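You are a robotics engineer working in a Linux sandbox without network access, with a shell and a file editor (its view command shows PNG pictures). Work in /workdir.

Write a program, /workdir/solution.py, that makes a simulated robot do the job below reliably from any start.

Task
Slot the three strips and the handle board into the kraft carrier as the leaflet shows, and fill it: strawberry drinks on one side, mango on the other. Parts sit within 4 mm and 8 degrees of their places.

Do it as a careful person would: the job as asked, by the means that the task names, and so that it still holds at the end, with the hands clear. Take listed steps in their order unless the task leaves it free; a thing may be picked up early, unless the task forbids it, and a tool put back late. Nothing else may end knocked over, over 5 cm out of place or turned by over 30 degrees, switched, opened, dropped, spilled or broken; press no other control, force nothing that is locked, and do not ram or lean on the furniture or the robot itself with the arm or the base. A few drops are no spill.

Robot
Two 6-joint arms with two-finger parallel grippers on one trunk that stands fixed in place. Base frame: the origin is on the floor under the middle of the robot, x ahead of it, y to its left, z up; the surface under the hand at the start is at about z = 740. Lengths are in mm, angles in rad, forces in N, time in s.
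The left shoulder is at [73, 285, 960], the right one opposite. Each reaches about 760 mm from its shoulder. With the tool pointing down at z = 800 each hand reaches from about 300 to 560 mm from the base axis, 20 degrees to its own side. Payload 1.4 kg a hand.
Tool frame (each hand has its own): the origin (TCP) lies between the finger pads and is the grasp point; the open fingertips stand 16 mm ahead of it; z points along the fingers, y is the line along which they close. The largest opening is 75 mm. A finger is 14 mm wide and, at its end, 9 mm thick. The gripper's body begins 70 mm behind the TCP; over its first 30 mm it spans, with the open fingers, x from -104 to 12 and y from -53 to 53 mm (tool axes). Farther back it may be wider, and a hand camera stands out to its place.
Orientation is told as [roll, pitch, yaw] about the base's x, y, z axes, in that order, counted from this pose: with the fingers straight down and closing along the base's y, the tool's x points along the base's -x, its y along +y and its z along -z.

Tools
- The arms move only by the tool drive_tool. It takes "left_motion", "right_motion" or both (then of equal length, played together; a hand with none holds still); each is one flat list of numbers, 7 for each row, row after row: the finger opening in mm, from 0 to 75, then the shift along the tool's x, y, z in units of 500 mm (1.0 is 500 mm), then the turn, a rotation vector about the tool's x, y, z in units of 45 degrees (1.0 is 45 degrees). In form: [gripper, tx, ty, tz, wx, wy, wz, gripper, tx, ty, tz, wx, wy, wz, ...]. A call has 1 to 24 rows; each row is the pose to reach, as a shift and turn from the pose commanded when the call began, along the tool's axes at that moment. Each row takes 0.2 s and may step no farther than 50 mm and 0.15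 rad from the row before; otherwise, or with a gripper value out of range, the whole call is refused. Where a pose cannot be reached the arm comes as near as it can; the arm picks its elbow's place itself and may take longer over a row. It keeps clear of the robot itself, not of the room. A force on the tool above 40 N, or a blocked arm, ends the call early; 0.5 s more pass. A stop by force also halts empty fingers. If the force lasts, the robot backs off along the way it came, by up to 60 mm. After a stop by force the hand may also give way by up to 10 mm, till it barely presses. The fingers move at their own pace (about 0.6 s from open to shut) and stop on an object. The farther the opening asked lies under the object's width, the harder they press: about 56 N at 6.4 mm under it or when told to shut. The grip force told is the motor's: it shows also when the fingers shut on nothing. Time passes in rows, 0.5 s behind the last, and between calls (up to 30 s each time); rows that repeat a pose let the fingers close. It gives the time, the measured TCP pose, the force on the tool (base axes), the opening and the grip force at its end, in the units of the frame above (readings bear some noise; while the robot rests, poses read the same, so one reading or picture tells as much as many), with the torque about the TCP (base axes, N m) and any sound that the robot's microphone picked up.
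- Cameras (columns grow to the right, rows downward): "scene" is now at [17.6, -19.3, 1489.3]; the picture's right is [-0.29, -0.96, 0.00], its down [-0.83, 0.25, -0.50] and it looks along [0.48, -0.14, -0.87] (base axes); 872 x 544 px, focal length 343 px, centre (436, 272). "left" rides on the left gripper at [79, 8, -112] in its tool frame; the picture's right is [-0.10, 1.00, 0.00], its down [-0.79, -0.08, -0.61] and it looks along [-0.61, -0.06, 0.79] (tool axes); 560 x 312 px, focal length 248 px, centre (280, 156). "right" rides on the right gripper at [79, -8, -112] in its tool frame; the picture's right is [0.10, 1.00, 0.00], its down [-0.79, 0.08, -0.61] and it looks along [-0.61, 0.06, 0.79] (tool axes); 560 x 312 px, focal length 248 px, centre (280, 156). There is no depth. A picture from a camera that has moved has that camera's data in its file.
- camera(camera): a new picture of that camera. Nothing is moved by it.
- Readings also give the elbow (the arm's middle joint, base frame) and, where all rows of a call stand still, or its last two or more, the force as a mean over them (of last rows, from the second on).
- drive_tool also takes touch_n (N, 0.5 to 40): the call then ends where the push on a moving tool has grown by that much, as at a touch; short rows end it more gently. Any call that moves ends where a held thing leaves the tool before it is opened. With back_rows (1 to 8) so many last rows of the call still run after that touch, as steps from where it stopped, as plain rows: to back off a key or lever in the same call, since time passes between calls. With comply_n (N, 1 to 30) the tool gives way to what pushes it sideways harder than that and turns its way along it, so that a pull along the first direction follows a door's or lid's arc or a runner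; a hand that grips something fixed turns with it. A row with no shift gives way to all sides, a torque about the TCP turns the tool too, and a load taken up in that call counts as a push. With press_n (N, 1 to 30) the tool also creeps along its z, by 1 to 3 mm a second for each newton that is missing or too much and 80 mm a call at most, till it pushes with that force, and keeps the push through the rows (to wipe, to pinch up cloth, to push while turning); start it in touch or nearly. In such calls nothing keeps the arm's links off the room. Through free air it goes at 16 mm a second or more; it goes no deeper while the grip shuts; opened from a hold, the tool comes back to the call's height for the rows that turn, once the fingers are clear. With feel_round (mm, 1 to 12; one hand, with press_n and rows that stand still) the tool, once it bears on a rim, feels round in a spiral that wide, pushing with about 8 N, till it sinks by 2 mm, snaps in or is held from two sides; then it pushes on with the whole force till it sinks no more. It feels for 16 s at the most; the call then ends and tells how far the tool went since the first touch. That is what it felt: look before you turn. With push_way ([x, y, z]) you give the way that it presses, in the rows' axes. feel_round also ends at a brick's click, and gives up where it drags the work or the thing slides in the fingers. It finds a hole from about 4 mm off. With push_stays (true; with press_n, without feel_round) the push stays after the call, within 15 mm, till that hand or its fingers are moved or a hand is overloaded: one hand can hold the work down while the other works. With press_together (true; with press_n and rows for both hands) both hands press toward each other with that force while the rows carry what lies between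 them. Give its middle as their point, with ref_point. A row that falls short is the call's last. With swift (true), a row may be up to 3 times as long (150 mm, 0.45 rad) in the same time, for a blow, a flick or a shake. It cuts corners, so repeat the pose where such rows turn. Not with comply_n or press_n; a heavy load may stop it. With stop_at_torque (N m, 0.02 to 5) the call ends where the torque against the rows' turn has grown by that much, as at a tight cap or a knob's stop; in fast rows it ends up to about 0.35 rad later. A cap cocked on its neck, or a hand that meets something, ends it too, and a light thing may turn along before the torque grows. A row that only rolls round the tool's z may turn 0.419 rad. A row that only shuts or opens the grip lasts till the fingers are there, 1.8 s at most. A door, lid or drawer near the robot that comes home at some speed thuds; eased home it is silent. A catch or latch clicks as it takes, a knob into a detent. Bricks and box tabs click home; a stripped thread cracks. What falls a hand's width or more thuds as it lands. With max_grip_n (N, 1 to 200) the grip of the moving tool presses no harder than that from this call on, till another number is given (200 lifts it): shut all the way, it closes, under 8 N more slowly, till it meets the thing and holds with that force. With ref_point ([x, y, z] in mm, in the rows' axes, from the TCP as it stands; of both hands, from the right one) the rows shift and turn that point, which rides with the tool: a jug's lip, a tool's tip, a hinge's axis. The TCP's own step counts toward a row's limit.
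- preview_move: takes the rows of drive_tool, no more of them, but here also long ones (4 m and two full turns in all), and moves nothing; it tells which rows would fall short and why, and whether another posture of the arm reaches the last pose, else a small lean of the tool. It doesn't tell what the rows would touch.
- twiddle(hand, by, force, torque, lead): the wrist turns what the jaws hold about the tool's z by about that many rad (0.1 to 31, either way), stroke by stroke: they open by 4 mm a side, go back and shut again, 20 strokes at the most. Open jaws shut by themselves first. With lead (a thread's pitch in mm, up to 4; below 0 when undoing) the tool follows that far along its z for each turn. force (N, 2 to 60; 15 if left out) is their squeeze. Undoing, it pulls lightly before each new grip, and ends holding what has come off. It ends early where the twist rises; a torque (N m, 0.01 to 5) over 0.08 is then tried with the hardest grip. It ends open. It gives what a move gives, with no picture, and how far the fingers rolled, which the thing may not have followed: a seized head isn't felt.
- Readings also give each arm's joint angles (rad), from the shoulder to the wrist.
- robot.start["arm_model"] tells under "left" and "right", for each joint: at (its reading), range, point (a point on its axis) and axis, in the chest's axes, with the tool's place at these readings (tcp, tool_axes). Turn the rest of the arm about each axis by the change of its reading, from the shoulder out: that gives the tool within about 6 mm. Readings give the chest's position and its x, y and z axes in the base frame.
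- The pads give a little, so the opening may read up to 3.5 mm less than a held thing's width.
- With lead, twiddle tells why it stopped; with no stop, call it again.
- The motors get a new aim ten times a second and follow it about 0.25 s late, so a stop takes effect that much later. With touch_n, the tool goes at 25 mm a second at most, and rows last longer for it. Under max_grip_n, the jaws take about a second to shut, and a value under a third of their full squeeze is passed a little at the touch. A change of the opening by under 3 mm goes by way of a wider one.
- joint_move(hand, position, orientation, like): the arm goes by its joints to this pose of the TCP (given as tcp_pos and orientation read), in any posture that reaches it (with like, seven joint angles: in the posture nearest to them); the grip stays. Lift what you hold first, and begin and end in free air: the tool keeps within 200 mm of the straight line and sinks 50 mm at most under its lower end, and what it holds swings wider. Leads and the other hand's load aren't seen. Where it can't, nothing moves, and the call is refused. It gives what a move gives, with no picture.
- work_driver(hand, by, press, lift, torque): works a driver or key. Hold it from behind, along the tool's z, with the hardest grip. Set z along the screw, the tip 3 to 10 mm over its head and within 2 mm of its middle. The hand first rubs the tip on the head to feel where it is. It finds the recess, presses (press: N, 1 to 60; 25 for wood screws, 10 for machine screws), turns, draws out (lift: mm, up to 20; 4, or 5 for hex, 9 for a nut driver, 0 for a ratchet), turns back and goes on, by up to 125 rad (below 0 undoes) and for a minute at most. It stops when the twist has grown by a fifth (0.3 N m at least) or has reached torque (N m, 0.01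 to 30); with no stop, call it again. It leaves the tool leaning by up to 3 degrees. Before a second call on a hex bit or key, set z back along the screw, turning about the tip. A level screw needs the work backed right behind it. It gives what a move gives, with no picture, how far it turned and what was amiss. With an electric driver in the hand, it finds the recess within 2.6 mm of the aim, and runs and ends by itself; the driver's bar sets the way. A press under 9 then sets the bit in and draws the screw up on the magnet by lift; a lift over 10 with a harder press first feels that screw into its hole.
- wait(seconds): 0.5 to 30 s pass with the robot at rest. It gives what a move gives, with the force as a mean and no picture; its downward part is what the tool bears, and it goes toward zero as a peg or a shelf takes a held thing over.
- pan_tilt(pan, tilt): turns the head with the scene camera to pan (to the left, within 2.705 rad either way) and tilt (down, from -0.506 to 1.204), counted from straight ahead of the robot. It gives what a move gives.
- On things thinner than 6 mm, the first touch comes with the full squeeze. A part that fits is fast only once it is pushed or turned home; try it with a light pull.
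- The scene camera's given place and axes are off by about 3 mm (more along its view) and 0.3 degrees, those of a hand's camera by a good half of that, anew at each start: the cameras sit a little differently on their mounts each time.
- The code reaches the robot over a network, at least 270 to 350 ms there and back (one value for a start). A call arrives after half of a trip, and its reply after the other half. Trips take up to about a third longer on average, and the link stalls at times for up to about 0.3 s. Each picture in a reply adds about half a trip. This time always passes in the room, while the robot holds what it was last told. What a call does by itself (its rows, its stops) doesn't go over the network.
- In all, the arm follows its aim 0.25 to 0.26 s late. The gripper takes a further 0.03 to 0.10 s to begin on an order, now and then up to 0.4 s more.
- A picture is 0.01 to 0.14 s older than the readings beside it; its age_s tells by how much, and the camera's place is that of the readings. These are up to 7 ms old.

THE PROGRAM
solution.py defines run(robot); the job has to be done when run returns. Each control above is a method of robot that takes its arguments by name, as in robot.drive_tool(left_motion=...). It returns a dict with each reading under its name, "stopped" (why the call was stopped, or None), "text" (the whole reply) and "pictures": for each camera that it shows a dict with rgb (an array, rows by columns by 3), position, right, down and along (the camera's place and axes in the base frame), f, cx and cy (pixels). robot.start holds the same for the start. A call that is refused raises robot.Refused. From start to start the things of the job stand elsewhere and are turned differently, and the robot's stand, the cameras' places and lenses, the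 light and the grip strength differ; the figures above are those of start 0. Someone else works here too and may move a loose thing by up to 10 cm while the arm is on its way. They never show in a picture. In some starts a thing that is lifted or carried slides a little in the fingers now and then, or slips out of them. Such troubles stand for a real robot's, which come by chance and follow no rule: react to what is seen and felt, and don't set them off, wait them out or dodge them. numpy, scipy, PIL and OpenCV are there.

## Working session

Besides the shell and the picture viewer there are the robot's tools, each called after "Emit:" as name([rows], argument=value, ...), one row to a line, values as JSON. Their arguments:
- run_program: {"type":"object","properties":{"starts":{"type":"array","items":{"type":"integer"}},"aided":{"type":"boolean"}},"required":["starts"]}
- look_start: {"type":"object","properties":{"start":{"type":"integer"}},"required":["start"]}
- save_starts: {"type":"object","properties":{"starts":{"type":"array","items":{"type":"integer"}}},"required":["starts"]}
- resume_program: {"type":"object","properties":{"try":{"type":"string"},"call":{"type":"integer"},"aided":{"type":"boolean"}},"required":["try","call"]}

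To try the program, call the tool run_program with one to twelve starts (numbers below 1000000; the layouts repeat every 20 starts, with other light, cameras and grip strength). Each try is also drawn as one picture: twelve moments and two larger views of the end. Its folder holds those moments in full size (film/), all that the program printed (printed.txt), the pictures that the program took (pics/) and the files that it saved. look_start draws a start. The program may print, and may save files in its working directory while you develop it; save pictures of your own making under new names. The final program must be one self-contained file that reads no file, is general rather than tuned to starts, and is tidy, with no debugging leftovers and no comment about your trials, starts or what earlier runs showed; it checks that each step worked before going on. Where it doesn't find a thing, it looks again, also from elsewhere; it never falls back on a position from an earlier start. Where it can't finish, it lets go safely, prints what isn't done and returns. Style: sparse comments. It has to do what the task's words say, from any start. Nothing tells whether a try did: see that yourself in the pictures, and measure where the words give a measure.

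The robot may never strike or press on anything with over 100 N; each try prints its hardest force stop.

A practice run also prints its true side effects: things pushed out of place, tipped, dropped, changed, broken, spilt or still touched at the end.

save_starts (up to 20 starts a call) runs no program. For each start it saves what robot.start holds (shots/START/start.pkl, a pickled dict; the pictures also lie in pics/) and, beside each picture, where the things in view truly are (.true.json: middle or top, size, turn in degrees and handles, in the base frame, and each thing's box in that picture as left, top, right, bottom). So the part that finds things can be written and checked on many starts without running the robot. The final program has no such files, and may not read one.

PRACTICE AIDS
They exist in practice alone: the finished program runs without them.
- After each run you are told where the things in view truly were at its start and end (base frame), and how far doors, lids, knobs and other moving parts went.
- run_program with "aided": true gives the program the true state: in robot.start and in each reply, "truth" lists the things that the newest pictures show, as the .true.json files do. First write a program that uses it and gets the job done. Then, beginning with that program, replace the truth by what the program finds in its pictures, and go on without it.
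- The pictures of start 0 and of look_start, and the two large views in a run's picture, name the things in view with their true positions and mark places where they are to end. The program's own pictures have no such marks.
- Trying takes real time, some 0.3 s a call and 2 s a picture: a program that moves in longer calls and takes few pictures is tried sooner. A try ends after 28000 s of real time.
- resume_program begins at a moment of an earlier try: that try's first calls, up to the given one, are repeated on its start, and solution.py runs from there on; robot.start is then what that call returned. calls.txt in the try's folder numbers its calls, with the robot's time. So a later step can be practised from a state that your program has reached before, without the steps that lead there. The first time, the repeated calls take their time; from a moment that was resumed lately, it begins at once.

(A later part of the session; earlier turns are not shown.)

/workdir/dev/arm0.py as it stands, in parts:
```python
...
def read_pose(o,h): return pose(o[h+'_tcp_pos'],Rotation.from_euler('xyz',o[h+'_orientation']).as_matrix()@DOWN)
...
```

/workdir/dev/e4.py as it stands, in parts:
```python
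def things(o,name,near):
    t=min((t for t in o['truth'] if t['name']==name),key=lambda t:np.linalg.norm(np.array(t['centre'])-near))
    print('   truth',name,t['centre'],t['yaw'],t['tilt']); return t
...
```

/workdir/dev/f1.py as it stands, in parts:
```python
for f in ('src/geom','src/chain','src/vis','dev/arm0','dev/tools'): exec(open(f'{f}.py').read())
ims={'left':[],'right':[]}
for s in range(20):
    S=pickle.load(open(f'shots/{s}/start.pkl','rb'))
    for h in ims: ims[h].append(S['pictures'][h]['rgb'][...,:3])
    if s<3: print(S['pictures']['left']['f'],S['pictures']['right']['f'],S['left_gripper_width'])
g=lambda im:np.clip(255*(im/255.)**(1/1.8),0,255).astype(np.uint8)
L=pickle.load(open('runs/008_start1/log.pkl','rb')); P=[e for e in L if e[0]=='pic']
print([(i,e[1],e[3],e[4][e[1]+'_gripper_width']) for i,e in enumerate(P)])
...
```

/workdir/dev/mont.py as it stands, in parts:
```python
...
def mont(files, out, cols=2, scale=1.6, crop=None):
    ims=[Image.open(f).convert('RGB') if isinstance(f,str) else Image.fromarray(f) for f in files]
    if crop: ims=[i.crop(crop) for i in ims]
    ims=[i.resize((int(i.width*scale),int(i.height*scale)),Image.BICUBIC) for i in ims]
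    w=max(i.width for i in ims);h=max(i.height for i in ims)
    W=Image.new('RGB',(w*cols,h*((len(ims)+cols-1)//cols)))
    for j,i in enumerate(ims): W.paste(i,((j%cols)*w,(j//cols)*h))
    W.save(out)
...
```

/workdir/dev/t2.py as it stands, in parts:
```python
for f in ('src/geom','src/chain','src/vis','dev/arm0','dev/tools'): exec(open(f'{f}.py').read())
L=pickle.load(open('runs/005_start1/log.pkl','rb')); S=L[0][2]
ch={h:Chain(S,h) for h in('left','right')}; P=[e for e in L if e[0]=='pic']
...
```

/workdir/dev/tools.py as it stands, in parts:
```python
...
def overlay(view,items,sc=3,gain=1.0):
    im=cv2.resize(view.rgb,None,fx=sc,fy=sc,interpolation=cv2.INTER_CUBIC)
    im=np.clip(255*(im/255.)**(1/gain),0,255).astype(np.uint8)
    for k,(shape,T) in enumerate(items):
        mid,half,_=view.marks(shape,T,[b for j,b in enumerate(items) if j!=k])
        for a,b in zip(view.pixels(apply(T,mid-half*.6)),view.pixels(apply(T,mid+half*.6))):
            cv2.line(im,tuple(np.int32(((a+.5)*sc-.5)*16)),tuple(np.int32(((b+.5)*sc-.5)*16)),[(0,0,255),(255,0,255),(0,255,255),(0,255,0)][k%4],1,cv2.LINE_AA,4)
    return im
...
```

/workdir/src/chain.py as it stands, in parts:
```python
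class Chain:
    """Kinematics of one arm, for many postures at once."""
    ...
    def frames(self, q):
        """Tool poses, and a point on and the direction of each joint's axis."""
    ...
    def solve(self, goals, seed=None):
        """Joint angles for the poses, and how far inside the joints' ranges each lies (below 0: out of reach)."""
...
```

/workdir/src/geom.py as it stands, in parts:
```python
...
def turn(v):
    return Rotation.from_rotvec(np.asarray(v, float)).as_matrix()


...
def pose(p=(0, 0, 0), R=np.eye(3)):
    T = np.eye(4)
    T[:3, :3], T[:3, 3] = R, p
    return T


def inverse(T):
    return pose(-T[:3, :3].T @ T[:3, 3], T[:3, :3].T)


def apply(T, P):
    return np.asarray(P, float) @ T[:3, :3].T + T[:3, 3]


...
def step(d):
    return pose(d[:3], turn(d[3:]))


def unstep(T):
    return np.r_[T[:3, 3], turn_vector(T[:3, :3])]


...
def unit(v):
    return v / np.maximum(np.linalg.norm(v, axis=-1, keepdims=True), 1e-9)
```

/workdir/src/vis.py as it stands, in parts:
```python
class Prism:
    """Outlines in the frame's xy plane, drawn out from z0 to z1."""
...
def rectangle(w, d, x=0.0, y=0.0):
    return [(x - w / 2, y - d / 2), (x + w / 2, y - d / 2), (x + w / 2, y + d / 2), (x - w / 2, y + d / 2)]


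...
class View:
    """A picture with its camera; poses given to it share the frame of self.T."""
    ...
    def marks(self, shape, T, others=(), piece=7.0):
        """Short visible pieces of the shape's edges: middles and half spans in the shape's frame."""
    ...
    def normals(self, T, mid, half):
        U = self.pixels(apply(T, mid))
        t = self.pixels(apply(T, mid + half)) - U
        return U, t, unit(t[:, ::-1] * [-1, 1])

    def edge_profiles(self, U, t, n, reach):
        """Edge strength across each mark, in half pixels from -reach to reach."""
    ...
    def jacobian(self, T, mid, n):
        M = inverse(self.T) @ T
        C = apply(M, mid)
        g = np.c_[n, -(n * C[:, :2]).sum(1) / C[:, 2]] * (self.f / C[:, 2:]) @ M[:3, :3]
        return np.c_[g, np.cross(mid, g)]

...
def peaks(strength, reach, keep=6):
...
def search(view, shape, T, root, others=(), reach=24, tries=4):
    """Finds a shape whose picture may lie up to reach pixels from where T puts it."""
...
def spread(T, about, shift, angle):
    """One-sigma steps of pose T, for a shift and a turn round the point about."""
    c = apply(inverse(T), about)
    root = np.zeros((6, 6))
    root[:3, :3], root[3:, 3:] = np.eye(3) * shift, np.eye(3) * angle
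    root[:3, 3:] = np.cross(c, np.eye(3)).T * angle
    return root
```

View /workdir/tmp/a.png

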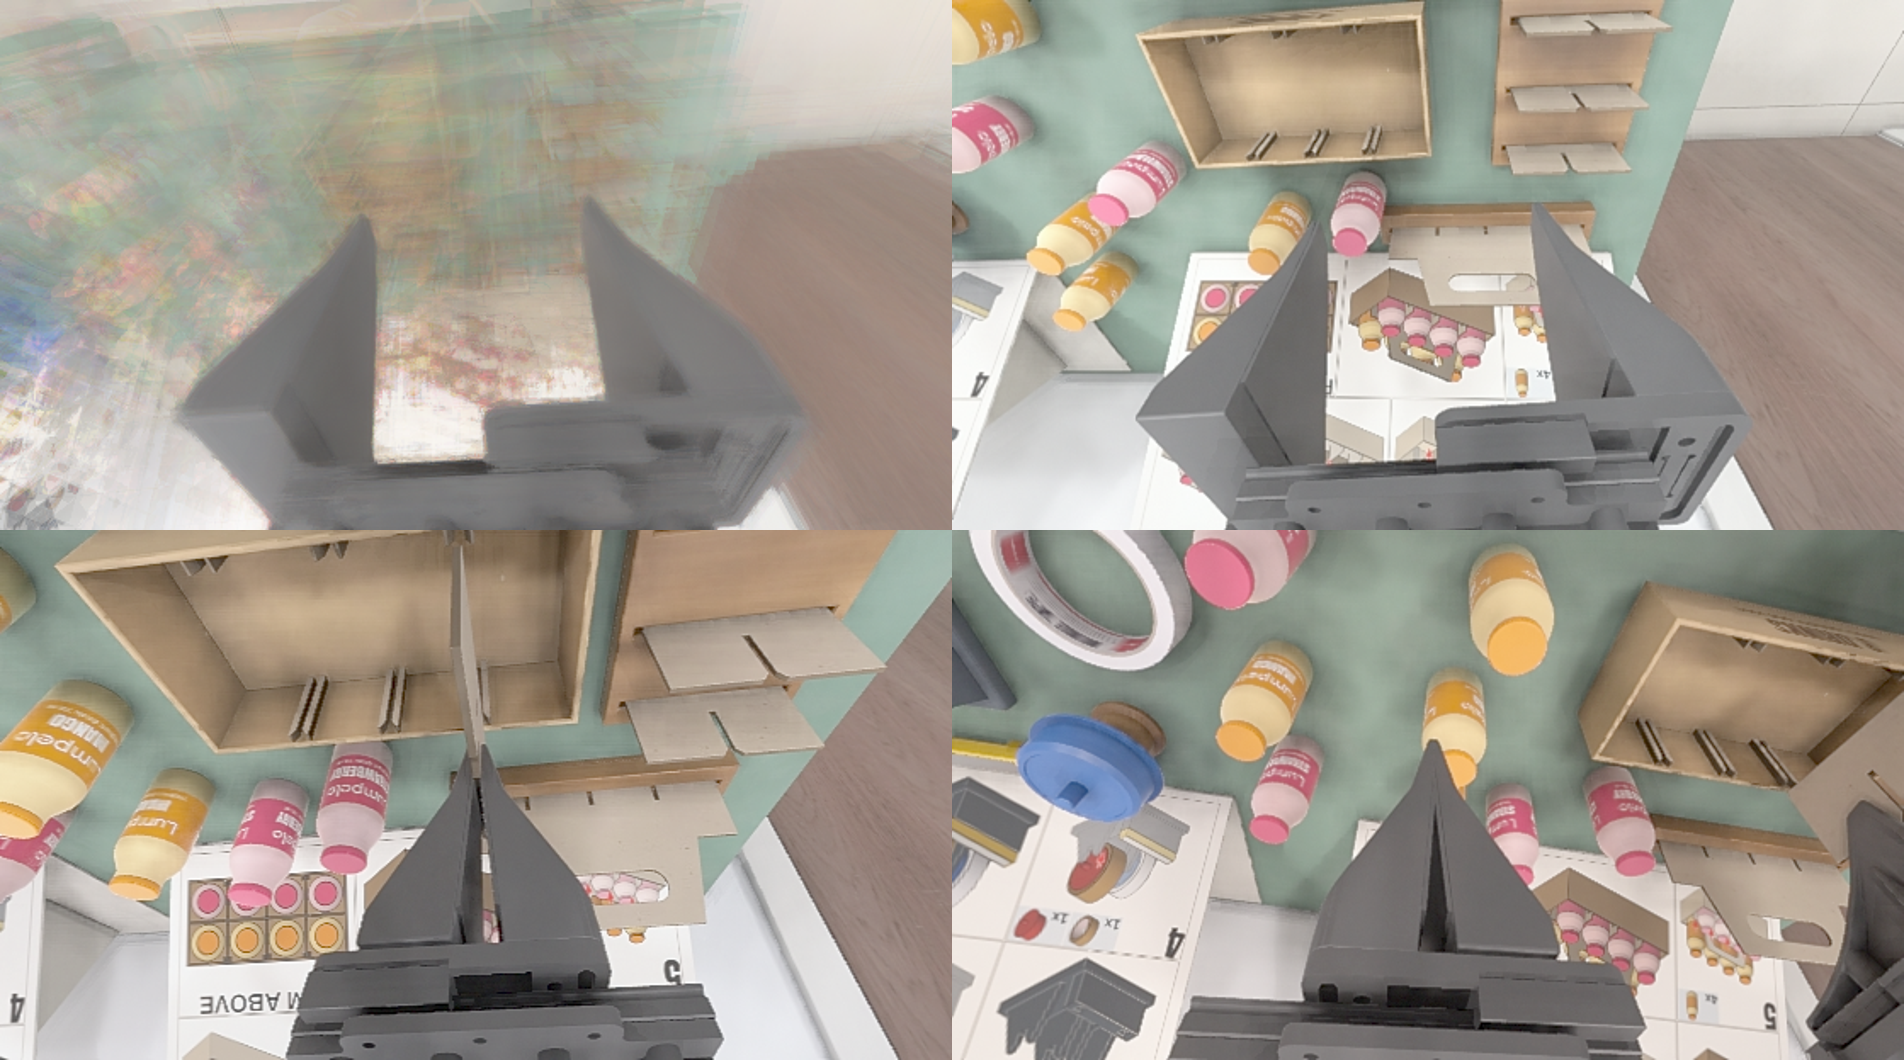

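```bash
cd /workdir; cat > dev/f2.py <<'E'
for f in ('src/geom','src/chain','src/vis','dev/arm0','dev/tools'): exec(open(f'{f}.py').read())
D=[]
for s in range(20):
    S=pickle.load(open(f'shots/{s}/start.pkl','rb'))
    for h in('left','right'):
        v=View(S['pictures'][h]); v.T=inverse(read_pose(S,h))@v.T; D.append([v,S[h+'_gripper_width'],np.eye(4),h])
print(D[0][0].T,D[1][0].T,D[2][0].T)
OUT=np.array([(2,1.5,16),(2.3,3,8),(2.5,4.5,0),(2.7,6.5,-12),(3,10,-21),(3,14,-30),(3,18,-40),(3,22.5,-50.)])
BACK=np.array([(-9,0,16),(-27,0,0),(-40,1,-13),(-55,2,-28.)])
def lines(OUT,BACK,w):
    E=[np.stack([P[:-1],P[1:]],1) for P in (OUT,BACK)]+[np.array([[OUT[0]*[1,0,1],BACK[0]]])]
    E=np.vstack(E)+[0,w/2,0]
    return np.vstack([E,E*[1,-1,1]])
class Sh:
    def __init__(s,E): s.E=E
    def edges(s,e): return s.E
    def hides(s,e,P): return np.zeros(len(P),bool)
root=spread(np.eye(4),np.array([79,0,-112.]),1.5,.003)
for d in D:
    f=search(d[0],Sh(lines(OUT,BACK,d[1])),np.eye(4),root,reach=10); d[2]=f.T; print(round(f.share,2),f.count,unstep(f.T)[:3],end='; ')
pickle.dump([d[2] for d in D],open('tmp/fing.pkl','wb'))
mont([overlay(D[i][0],[(Sh(lines(OUT,BACK,D[i][1])),D[i][2])],4,1.8)[400:1100,400:1950] for i in(0,7)],'tmp/a.png',1,1)
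E
python dev/f2.py
```

```text
[[  -0.1    -0.79   -0.61   79.06]
 [   1.     -0.08   -0.06    7.87]
 [   0.     -0.61    0.79 -112.52]
 [   0.      0.      0.      1.  ]] [[   0.1    -0.79   -0.61   79.59]
 [   1.      0.08    0.06   -7.65]
 [   0.     -0.61    0.79 -112.32]
 [   0.      0.      0.      1.  ]] [[  -0.1    -0.79   -0.61   79.  ]
 [   1.     -0.08   -0.06    7.65]
 [   0.     -0.61    0.79 -112.88]
 [   0.      0.      0.      1.  ]]
0.61 69 [ 4.33  2.15 -1.65]; 0.6 71 [ 6.24 -0.73 -3.88]; 0.69 67 [ 1.76  0.67 -2.01]; 0.49 66 [ 2.74 -1.12  0.3 ]; 0.64 68 [ 5.01  0.39 -1.66]; 0.65 68 [ 4.71 -1.57 -1.25]; 0.69 67 [ 2.16 -0.55 -0.71]; 0.66 69 [ 2.45 -2.49 -2.46]; 0.62 68 [ 4.8   0.31 -1.68]; 0.69 69 [ 6.07  1.32 -1.65]; 0.67 68 [ 5.05 -1.05 -0.28]; 0.61 70 [ 6.68 -1.53 -3.07]; 0.64 69 [ 6.33 -0.69 -1.48]; 0.56 68 [ 3.69  0.45 -1.28]; 0.58 68 [ 4.12 -0.82 -2.88]; 0.69 68 [ 4.59 -0.58 -1.38]; 0.62 70 [ 5.4   0.46 -3.59]; 0.44 65 [2.92 1.47 0.8 ]; 0.56 68 [ 5.07  1.74 -2.44]; 0.62 68 [ 5.66 -0.05 -1.53]; 0.62 68 [ 4.27 -2.65 -1.  ]; 0.58 69 [ 5.09  0.99 -2.38]; 0.6 71 [ 6.45 -1.62 -2.77]; 0.6 70 [ 2.89 -2.13 -3.  ]; 0.57 68 [ 6.34  0.23 -1.48]; 0.74 67 [ 2.18  1.47 -0.64]; 0.7 68 [ 4.45 -0.18 -0.69]; 0.66 71 [ 4.84  0.73 -3.61]; 0.64 69 [ 5.25  0.51 -2.64]; 0.61 70 [ 5.63 -0.8  -1.97]; 0.65 65 [ 4.82 -1.44  1.17]; 0.64 70 [ 5.92 -1.39 -3.37]; 0.7 68 [ 4.34 -0.43 -1.55]; 0.66 67 [ 3.56  0.1  -0.18]; 0.64 68 [ 3.6   0.15 -2.4 ]; 0.6 70 [ 7.91 -1.51 -3.52]; 0.6 66 [ 2.12  1.87 -1.54]; 0.67 68 [ 4.5   1.22 -1.02]; 0.63 68 [ 7.02 -1.26  0.18]; 0.59 70 [ 5.4  -1.67 -2.88]; 
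```

View /workdir/tmp/a.png

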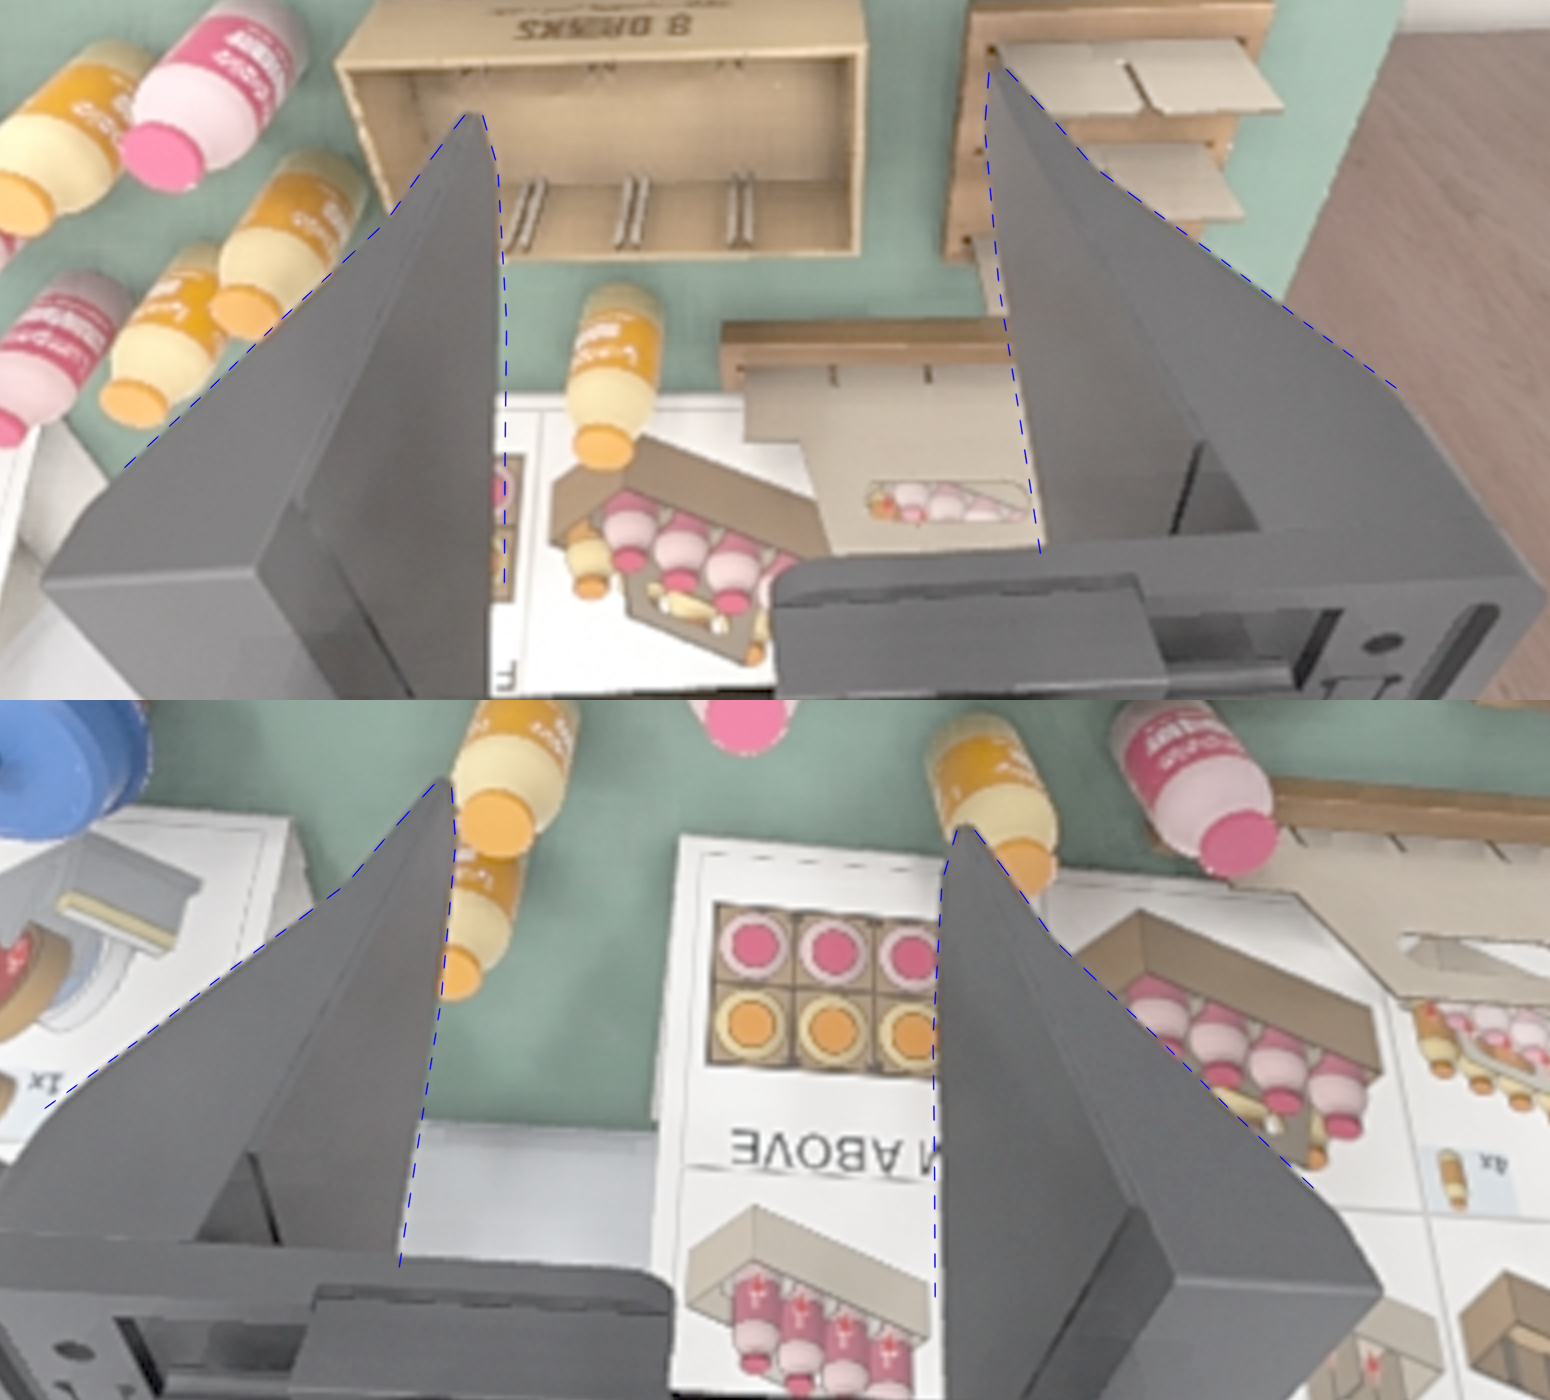

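```bash
cd /workdir; cat > dev/f3.py <<'E'
for f in ('src/geom','src/chain','src/vis','dev/arm0','dev/tools'): exec(open(f'{f}.py').read())
D=[];M0=pickle.load(open('tmp/fing.pkl','rb'));M=[];nom={'left':[],'right':[]}
sh=np.array([4.7,0,-1.8])
for s in range(20):
    S=pickle.load(open(f'shots/{s}/start.pkl','rb'))
    for h in('left','right'):
        v=View(S['pictures'][h]); v.T=inverse(read_pose(S,h))@v.T; D.append([v,75.,len(D),h]); M.append(M0[len(M)]@pose(-sh)); nom[h].append(v.T)
for run in('008_start1','005_start1'):
  for e in pickle.load(open(f'runs/{run}/log.pkl','rb')):
    if e[0]=='pic' and e[1]!='scene':
        h=e[1];w=e[4][h+'_gripper_width']
        if w<.4 or 10<w<60:
            k=2+(h=='right'); v=View(e[2]['pictures'][h]); v.T=D[k][0].T; D.append([v,w if w>1 else 0,k,h])
print(len(D),[d[1] for d in D[40:]])
V=np.array([(2,1.5,16),(2.5,4.3,0),(2.7,6.5,-12),(3,10,-21),(3,14,-30),(3,22.5,-50.),(3,23,-60), (2,0,16),(-9,0,16),(-27,0.5,0),(-40,1.5,-13),(-55,3,-28.)])+sh
SEG=[(0,1),(1,2),(2,3),(3,4),(4,5),(5,6),(7,8),(8,9),(9,10),(10,11),(0,7)]
def lines(V,w):
    E=np.array([[V[a],V[b]] for a,b in (SEG if w>40 else SEG[:5])])+[0,w/2,0]
    return np.vstack([E,E*[1,-1,1]])
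class Sh:
    def __init__(s,E): s.E=E
    def edges(s,e): return s.E
    def hides(s,e,P): return np.zeros(len(P),bool)
root=spread(np.eye(4),np.array([79,0,-112.]),1.2,.003); V0=V.copy(); X0=np.zeros((40,6))
X0=np.array([np.linalg.solve(root,unstep(m)) for m in M])
for it in range(14):
    n=len(V)*3; H=np.zeros((n+240,n+240)); g=np.zeros(n+240); rs=[]
    for v,w,k,h in D:
        T=step(root@X0[k]); E=lines(V,w); mid,half,which=v.marks(Sh(E),T,piece=5); U,t,nn=v.normals(T,mid,half)
        reach=4 if it<4 else 2
        s,wt=peaks(v.edge_profiles(U,t,nn,reach),reach,1); s,wt=s[:,0],wt[:,0]; ok=np.abs(s)<5; s=s*ok
        wt=wt*ok/(1+(s/(1.5 if it<6 else .5))**2)/.5**2; J=v.jacobian(T,mid,nn); A=np.zeros((len(s),n+240)); A[:,n+6*k:n+6*k+6]=J@root
        for i,(m,e) in enumerate(zip(mid,which)):
            a,b=SEG[e%(len(E)//2)]; f=np.linalg.norm(m-E[e,0])/np.linalg.norm(E[e,1]-E[e,0]); j=J[i,:3]*[1,1 if e<len(E)//2 else -1,1]
            A[i,3*a:3*a+3]+=j*(1-f); A[i,3*b:3*b+3]+=j*f
        H+=A.T@(A*wt[:,None]); g+=A.T@(wt*s); rs+=list(s[ok])
    pw=np.tile([1/3**2,1/3**2,1/.3**2],len(V)); pw[[7*3+1,8*3+1]]=100; pw[[2,23,26,17,20]]=1/9
    H[:n,:n]+=np.diag(pw); g[:n]+=pw*(V0-V).ravel(); H[n:,n:]+=np.eye(240); g[n:]-=X0.ravel()
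    d=np.linalg.solve(H,g); V+=d[:n].reshape(-1,3); X0+=d[n:].reshape(40,6)
    print(it,np.median(np.abs(rs)),X0.mean(0),X0.std(0))
print(V); print(np.sqrt(np.diag(np.linalg.inv(H))[:n]).reshape(-1,3)); print(X0[::2].mean(0),X0[1::2].mean(0))
mont([overlay(D[i][0],[(Sh(lines(V,D[i][1])),step(root@X0[D[i][2]]))],4,1.8)[400:1100,400:1950] for i in(7,40)],'tmp/a.png',1,1)
E
python dev/f3.py
```

```text
51 [0, 15.1, 15.1, 0, 14.9, 14.9, 0, 30.1, 30.1, 19.9, 19.9]
0 0.4959866479039192 [ 0.04 -0.16  0.11  0.08  0.02  0.14] [1.15 0.85 1.26 0.9  0.86 0.95]
1 0.16429993510246277 [ 0.03 -0.19  0.16  0.04  0.04  0.1 ] [1.18 0.8  1.22 0.83 0.65 0.84]
2 0.12754010409116745 [ 0.04 -0.2   0.1   0.03  0.03  0.06] [1.2  0.85 1.24 0.72 0.59 0.63]
3 0.12224460765719414 [ 0.05 -0.21  0.03  0.01  0.02  0.02] [1.2  0.86 1.29 0.68 0.59 0.57]
4 0.11482365429401398 [ 0.06 -0.21  0.02  0.01  0.02  0.01] [1.21 0.88 1.34 0.67 0.57 0.58]
5 0.10725567489862442 [ 0.07 -0.2  -0.01  0.01  0.01  0.03] [1.22 0.87 1.38 0.67 0.54 0.54]
6 0.1078726202249527 [ 0.07 -0.2   0.    0.02  0.01  0.06] [1.2  0.88 1.38 0.66 0.47 0.48]
7 0.09970232099294662 [ 0.07 -0.2  -0.    0.02  0.01  0.07] [1.2  0.87 1.36 0.67 0.46 0.47]
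8 0.09961428493261337 [ 0.07 -0.2  -0.01  0.02  0.01  0.07] [1.2  0.87 1.35 0.67 0.46 0.47]
9 0.09920214861631393 [ 0.08 -0.2  -0.01  0.02  0.01  0.07] [1.19 0.87 1.34 0.68 0.46 0.47]
10 0.09812471643090248 [ 0.08 -0.2  -0.01  0.02  0.01  0.07] [1.19 0.87 1.33 0.68 0.46 0.47]
11 0.09756294265389442 [ 0.08 -0.2  -0.02  0.02  0.01  0.08] [1.19 0.87 1.32 0.68 0.46 0.47]
12 0.09726987779140472 [ 0.08 -0.21 -0.02  0.02  0.01  0.08] [1.19 0.87 1.32 0.68 0.46 0.48]
13 0.09746310114860535 [ 0.08 -0.21 -0.02  0.01  0.01  0.08] [1.19 0.87 1.32 0.69 0.46 0.48]
[[  7.19   1.79  13.63]
 [  7.17   4.69  -1.79]
 [  7.43   6.64 -13.93]
 [  7.8    9.87 -22.79]
 [  7.8   13.66 -31.8 ]
 [  7.91  20.72 -48.95]
 [ 12.61  18.44 -58.18]
 [  5.32  -0.02  14.69]
 [ -4.65  -0.13  14.34]
 [-17.36  -0.36  -1.69]
 [-28.84   0.4  -14.86]
 [-42.29   1.32 -29.87]]
[[0.3  0.4  1.98]
 [0.25 0.15 0.3 ]
 [0.24 0.11 0.24]
 [0.24 0.22 0.3 ]
 [0.23 0.2  0.3 ]
 [0.23 0.15 0.34]
 [1.35 0.67 2.62]
 [1.74 0.09 0.38]
 [0.33 0.08 0.36]
 [0.57 0.11 0.28]
 [0.65 0.13 0.3 ]
 [0.75 0.15 0.3 ]]
[-0.1  -0.11  0.3   0.14  0.09  0.01] [ 0.26 -0.31 -0.34 -0.11 -0.07  0.15]
```

View /workdir/tmp/a.png

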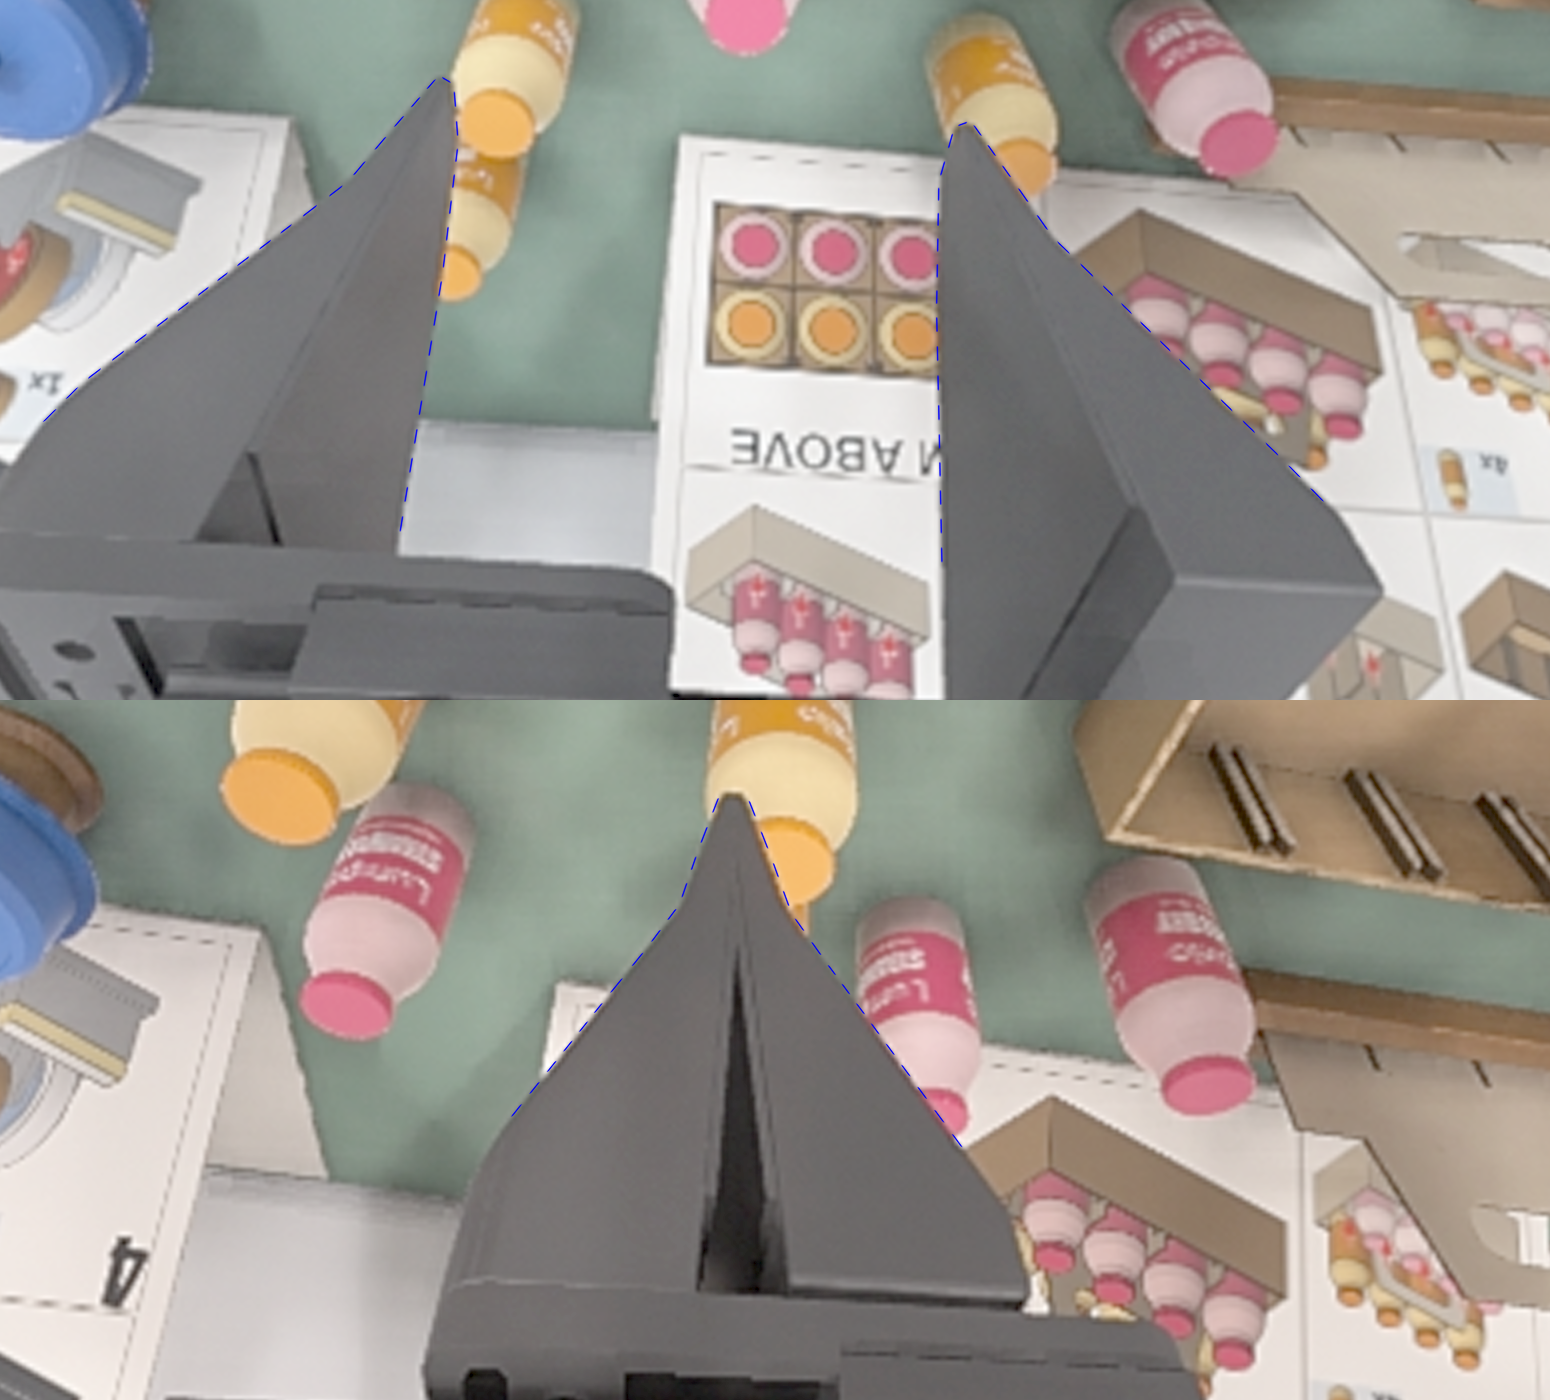

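```bash
cd /workdir; mkdir -p old; cp src/*.py old/; cat > src/world.py <<'E'


class Belief:
    """A Kalman filter over everything that is uncertain: joints, camera mounts and the poses of things."""

    def __init__(self):
        self.x, self.P, self.bodies = np.zeros(SLOTS), np.zeros((SLOTS, SLOTS)), []
        self.used = 0

    def reserve(self, sigma):
        block = np.arange(self.used, self.used + len(sigma))
        self.used += len(sigma)
        self.P[block, block] = np.square(sigma)
        return block

    def learn(self, J, info, pull, floor=0.0):
        """Takes in a measurement of J @ error, given in information form."""
        S = J @ self.P @ J.T + floor
        K = self.P @ J.T @ np.linalg.inv(np.eye(len(J)) + info @ S)
        self.x += K @ pull
        self.P -= K @ info @ J @ self.P
        self.P = (self.P + self.P.T) / 2
        for body in self.bodies:
            body.local = body.local @ step(self.x[body.block])
            self.x[body.block] = 0


def sigmas(x, y, z, roll, pitch, yaw):
    """Millimetres and degrees as one vector of mm and rad."""
    return np.r_[x, y, z, np.radians([roll, pitch, yaw])]


def carry(T):
    """Maps a small step of a frame to the step of a frame that rides on it at T."""
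    A, Rt = np.zeros((6, 6)), T[:3, :3].T
    A[:3, :3] = A[3:, 3:] = Rt
    A[:3, 3:] = Rt @ np.cross(T[:3, 3], np.eye(3))
    return A


class Body:
    """An uncertain pose, on its own or riding on a parent (a hand or another body)."""

    def __init__(self, belief, shape=None):
        self.belief, self.shape, self.block = belief, shape, belief.reserve(np.zeros(6))
        self.parent, self.local, self.known = None, np.eye(4), False
        belief.bodies.append(self)

    @property
    def T(self):
        return self.parent.T @ self.local if self.parent else self.local

    def jacobian(self):
        J = carry(self.local) @ self.parent.jacobian() if self.parent else np.zeros((6, SLOTS))
        J[:, self.block] += np.eye(6)
        return J

    def against(self, other):
        return self.jacobian() - carry(inverse(other.T) @ self.T) @ other.jacobian()

    def put(self, T, sigma, parent=None):
        self.parent, self.local, self.known = parent, T, True
        self.belief.P[self.block] = self.belief.P[:, self.block] = 0
        self.loosen(sigma)

    def loosen(self, sigma, about=(0, 0, 0)):
        A = carry(pose(-np.array(about, float))) * sigma
        self.belief.P[np.ix_(self.block, self.block)] += A @ A.T

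    def hand_to(self, parent):
        F = np.eye(SLOTS)
        F[self.block] = self.against(parent) if parent else self.jacobian()
        self.parent, self.local = parent, inverse(parent.T) @ self.T if parent else self.T
        self.belief.P = F @ self.belief.P @ F.T

    def tie(self, other, T, sigma):
        """Learns that this body is at T on the other one."""
        info = np.diag(1 / np.square(sigma))
        self.belief.learn(self.against(other), info, info @ unstep(inverse(self.T) @ other.T @ T))
E
cat > src/shapes.py <<'E'


def slab(a, b, c, at=(0, 0, 0), rounded=0.0):
    """A collision box with full sizes a, b, c, standing on the point at; its upright edges may be rounded."""
    return np.r_[at[0], at[1], at[2] + c / 2, a / 2 - rounded, b / 2 - rounded, c / 2, rounded]


def beads(line, spacing, radius=0.0):
    line, out = np.array(line, float), []
    for a, b in zip(line, line[1:]):
        out.append(np.linspace(a, b, int(np.linalg.norm(b - a) / spacing) + 1, endpoint=False))
    out = np.vstack(out + [line[-1]])
    return np.c_[out, np.full(len(out), radius)]


class Shape:
    """Solids that hide, edges to be seen, slabs to keep clear of and balls that stand for it when it is carried."""

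    def __init__(self, solids, edges, slabs=(), balls=None):
        self.solids, self.lines, self.slabs, self.balls = solids, np.vstack(edges), np.array(slabs), balls
        corners = self.lines.reshape(-1, 3)
        self.middle = (corners.min(0) + corners.max(0)) / 2
        self.radius = np.linalg.norm(corners - self.middle, axis=1).max() + 1

    def edges(self, eye):
        return self.lines

    def hides(self, eye, P):
        return np.any([np.zeros(len(P), bool)] + [s.hides(eye, P) for s in self.solids], 0)


class Bottle(Shape):
    profile = np.array([(0, 16.5), (3, 19), (56, 19), (62, 18), (68, 15.5), (74, 11), (77.9, 11), (78, 12), (84, 12)])
    label = (16, 54)

    def __init__(self):
        rings = [self.ring(z) for z in (*self.label, 78, 84)]
        self.skin = np.vstack([self.ring(z, 32) for z in self.profile[:6, 0]])
        super().__init__([], [np.stack([r, np.roll(r, 1, 0)], 1) for r in rings],
                         [slab(38, 38, 63, rounded=19), slab(32, 32, 70, rounded=16), slab(24, 24, 84, rounded=12)],
                         beads([(0, 0, 15), (0, 0, 65)], 12, 21))
        self.middle, self.radius = Z * 42, 47

    def ring(self, z, n=16):
        a = np.arange(n) * 2 * np.pi / n
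        r = np.interp(z, *self.profile.T) * (1 + 3.3 / n ** 2)
        return np.c_[r * np.cos(a), r * np.sin(a), np.full(n, z)]

    def edges(self, eye):
        ahead = unit(self.middle - eye)
        side = unit(np.cross(ahead, (.1, .2, 1)))
        d = self.skin - eye
        shadow = 1e3 * np.c_[d @ side, d @ np.cross(ahead, side)] / np.maximum(d @ ahead, 1)[:, None]
        rim = self.skin[cv2.convexHull(shadow.astype(np.float32), returnPoints=False)[:, 0]]
        rim = np.stack([rim, np.roll(rim, 1, 0)], 1)
        return np.vstack([self.lines, rim[rim[..., 2].max(1) < self.profile[5, 0]]])

    def hides(self, eye, P):
        d = unit(eye - P)
        nearest = ((self.middle - P) * d).sum(1, keepdims=True)
        t = np.maximum(nearest + np.linspace(-46, 46, 40), 1)
        Q = P[:, None] + t[..., None] * d[:, None]
        return (np.hypot(Q[..., 0], Q[..., 1]) < np.interp(Q[..., 2], *self.profile.T, 0, 0) - .5).any(1)


def card(half_outline, slabs, holes=()):
    """A piece of card that stands on its lower edge, its length along x."""
    outline = half_outline + [(-x, z) for x, z in half_outline[::-1]]
    solid = Prism([outline, *holes], -CARD / 2, CARD / 2, pose(R=turn(X * np.pi / 2)))
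    return Shape([solid], [solid.edges()], slabs, beads([(x, 0, z) for x, z in outline + outline[:1]], 10, 2))


def carrier_shape():
    outer, inner = rectangle(178, 91), rectangle(173, 86)
    walls = Prism([outer, inner], 0, RIM)
    ribs = Prism([rectangle(3, 5.5, x + a, y) for x in SLOTS_X for a in (-3.25, 3.25) for y in (-40.25, 40.25)], FLOOR, 44)
    edges = [walls.edges([RIM], False), Prism([outer], 0, RIM).edges([0]), Prism([inner], FLOOR, RIM).edges([FLOOR])]
    return Shape([walls, ribs], edges, [slab(178, 91, RIM)])


def block_shape(a, b, c):
    solid = Prism([rectangle(a, b)], 0, c)
    return Shape([solid], [solid.edges()], [slab(a, b, c)])


def leaflet_shape():
    solid = Prism([rectangle(420, 297, 0, 148.5)], -1, 0, pose(R=turn(X * np.radians(63))))
    steps = [slab(420, 200 - .51 * z, 15, (0, 100 + .255 * z, z)) for z in range(0, 270, 15)]
    return Shape([solid], [solid.edges([0], False)], steps)


CARRIER, RACK, STAND, LEAFLET = carrier_shape(), block_shape(104, 120, 18), block_shape(190, 24, 18), leaflet_shape()
BOTTLE = Bottle()
STRIP = card([(42, 0), (42, 54), (4.5, 54), (1.75, 50), (1.75, 27)], [slab(84, CARD, 54)])
BOARD = card([(1.75, 27), (1.75, 0), (41.25, 0), (41.25, 27), (44.75, 27), (44.75, 0), (85, 0), (85, 54), (58, 54), (45, 108)],
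             [slab(170, CARD, 54), slab(116, CARD, 72), slab(107, CARD, 90), slab(98, CARD, 108)],
             [[(-24, 76), (24, 76), (31, 82), (31, 90), (24, 96), (-24, 96), (-31, 90), (-31, 82)]])

# A finger in the tool frame, y counted outward from its pad: what its camera sees of it, and its sections along z.
FINGER_BACK = np.array([(7.2, 1.7, 14.3), (7.17, 4.69, -1.79), (7.43, 6.64, -13.93), (7.8, 9.87, -22.79),
                        (7.8, 13.66, -31.8), (7.91, 20.72, -48.95)])
FINGER_PAD = np.array([(7.2, 1.7, 14.3), (5.32, 0, 14.69), (-4.65, -.13, 14.34), (-17.36, -.36, -1.69),
                       (-28.84, .4, -14.86), (-42.29, 1.32, -29.87)])
FINGER_CUTS = np.array([[(x, y, z) for x in (near, far) for y in (inner, outer)] for z, near, far, inner, outer in
                        [(15, 6, -5, 0, 2), (-1, 7, -22, 0, 4.7), (-14, 7.5, -35, 0, 6.7), (-29, 8, -50, 1, 13),
                         (-44, 8, -91, 2, 19), (-62, 8, -91, 3, 23)]], float)


def both_fingers(points, width):
    points = points + Y * width / 2
    return np.concatenate([points, points * (1, -1, 1)])


def finger_shape(width):
    return Shape([], [both_fingers(np.stack([line[:-1], line[1:]], 1), width) for line in (FINGER_BACK, FINGER_PAD)])


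def hand_hulls(width):
    fingers = both_fingers(np.concatenate([FINGER_CUTS[:-1], FINGER_CUTS[1:]], 1), width)
    return [*fingers, np.array([(x, y, z) for x in (-104, 12) for y in (-57, 57) for z in (-53, -100)], float)]


def hand_balls(width):
    finger = np.vstack([beads(FINGER_CUTS[:, k], 7)[:, :3] for k in range(4)])
    fingers = both_fingers(finger, width)
    body = [(x, y, -82, 20) for x in np.linspace(-88, -4, 4) for y in np.linspace(-40, 40, 4)]
    back = [(-44, 0, -125, 42), (-44, 0, -170, 45), (25, 0, -115, 25), (55, 0, -125, 25), (91, 0, -128, 36)]
    return np.vstack([np.c_[fingers, np.zeros(len(fingers))], body, back])
E
python - <<'E'
import pickle,numpy as np
S=pickle.load(open('shots/1/start.pkl','rb'))
print(S['pictures']['left']|{'rgb':0}); print(S['arm_model']['left']); print([k for k in S])
for f in ('src/geom','src/chain'): exec(open(f'{f}.py').read())
c=Chain(S,'left'); T,p,a=c.frames(c.at); print(p.round(),a.round(2),apply(inverse(T[0]),p[0]).round(),c.low,c.high,c.at)
E
```

```text
{'position': array([ 179. ,   95.5, 1128.1]), 'right': array([ 0.1011,  0.9948, -0.0127]), 'down': array([ 0.7903, -0.0725,  0.6084]), 'along': array([ 0.6043, -0.0716, -0.7935]), 'f': 247.7, 'cx': 280.0, 'cy': 156.0, 'age_s': 0.042, 'rgb': 0}
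{'at': [0.71942, 0.19862, 0.0, 1.46712, 1.47149, 1.55928, 0.71384], 'range': [[-2.58309, 3.01942], [-1.53589, 2.05949], [0.0, 0.0], [0.03491, 3.05433], [-1.53589, 1.53589], [0.03491, 3.10669], [-2.05949, 2.05949]], 'point': [[60.0, 300.0, -40.9], [75.0, 286.8, 0.0], [75.0, 286.8, 0.0], [114.2, 252.5, 258.8], [302.0, 88.0, 295.3], [331.9, 61.8, 221.5], [302.1, 87.4, 186.0]], 'axis': [[0.0, 0.0, -1.0], [0.6589, 0.7522, 0.0], [0.0, 0.0, 0.0], [0.6589, 0.7522, 0.0], [0.6589, 0.7522, 0.0], [0.7522, -0.6589, 0.0045], [0.0042, 0.0116, 0.9999]], 'slides': [False, False, False, False, False, False, False], 'tcp': [257.5, 86.1, 55.2], 'tool_axes': [[-1.0, 0.0057, 0.0041], [0.0056, 0.9999, -0.0116], [-0.0042, -0.0116, -0.9999]]}
['stopped', 'text', 'time', 'left_tcp_pos', 'left_orientation', 'left_wrist_force', 'left_moment', 'left_gripper_width', 'left_gripper_force', 'left_joint angles', 'left_elbow', 'right_tcp_pos', 'right_orientation', 'right_wrist_force', 'right_moment', 'right_gripper_width', 'right_gripper_force', 'right_joint angles', 'right_elbow', 'chest position', 'chest axes', 'head pan, tilt', 'pictures', 'arm_model']
[[[  60.  300.  919.]
  [  75.  287.  960.]
  [ 114.  252. 1219.]
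  [ 302.   88. 1255.]
  [ 332.   62. 1182.]
  [ 302.   87. 1146.]]] [[[ 0.    0.   -1.  ]
  [ 0.66  0.75  0.  ]
  [ 0.66  0.75  0.  ]
  [ 0.66  0.75  0.  ]
  [ 0.75 -0.66  0.  ]
  [ 0.    0.01  1.  ]]] [[ 198.  214.   94.]
 [ 183.  200.   54.]
 [ 145.  163. -205.]
 [ -43.   -1. -240.]
 [ -74.  -26. -166.]
 [ -44.    0. -131.]] [-2.58309 -1.53589  0.03491 -1.53589  0.03491 -2.05949] [3.01942 2.05949 3.05433 1.53589 3.10669 2.05949] [0.71942 0.19862 1.46712 1.47149 1.55928 0.71384]
```

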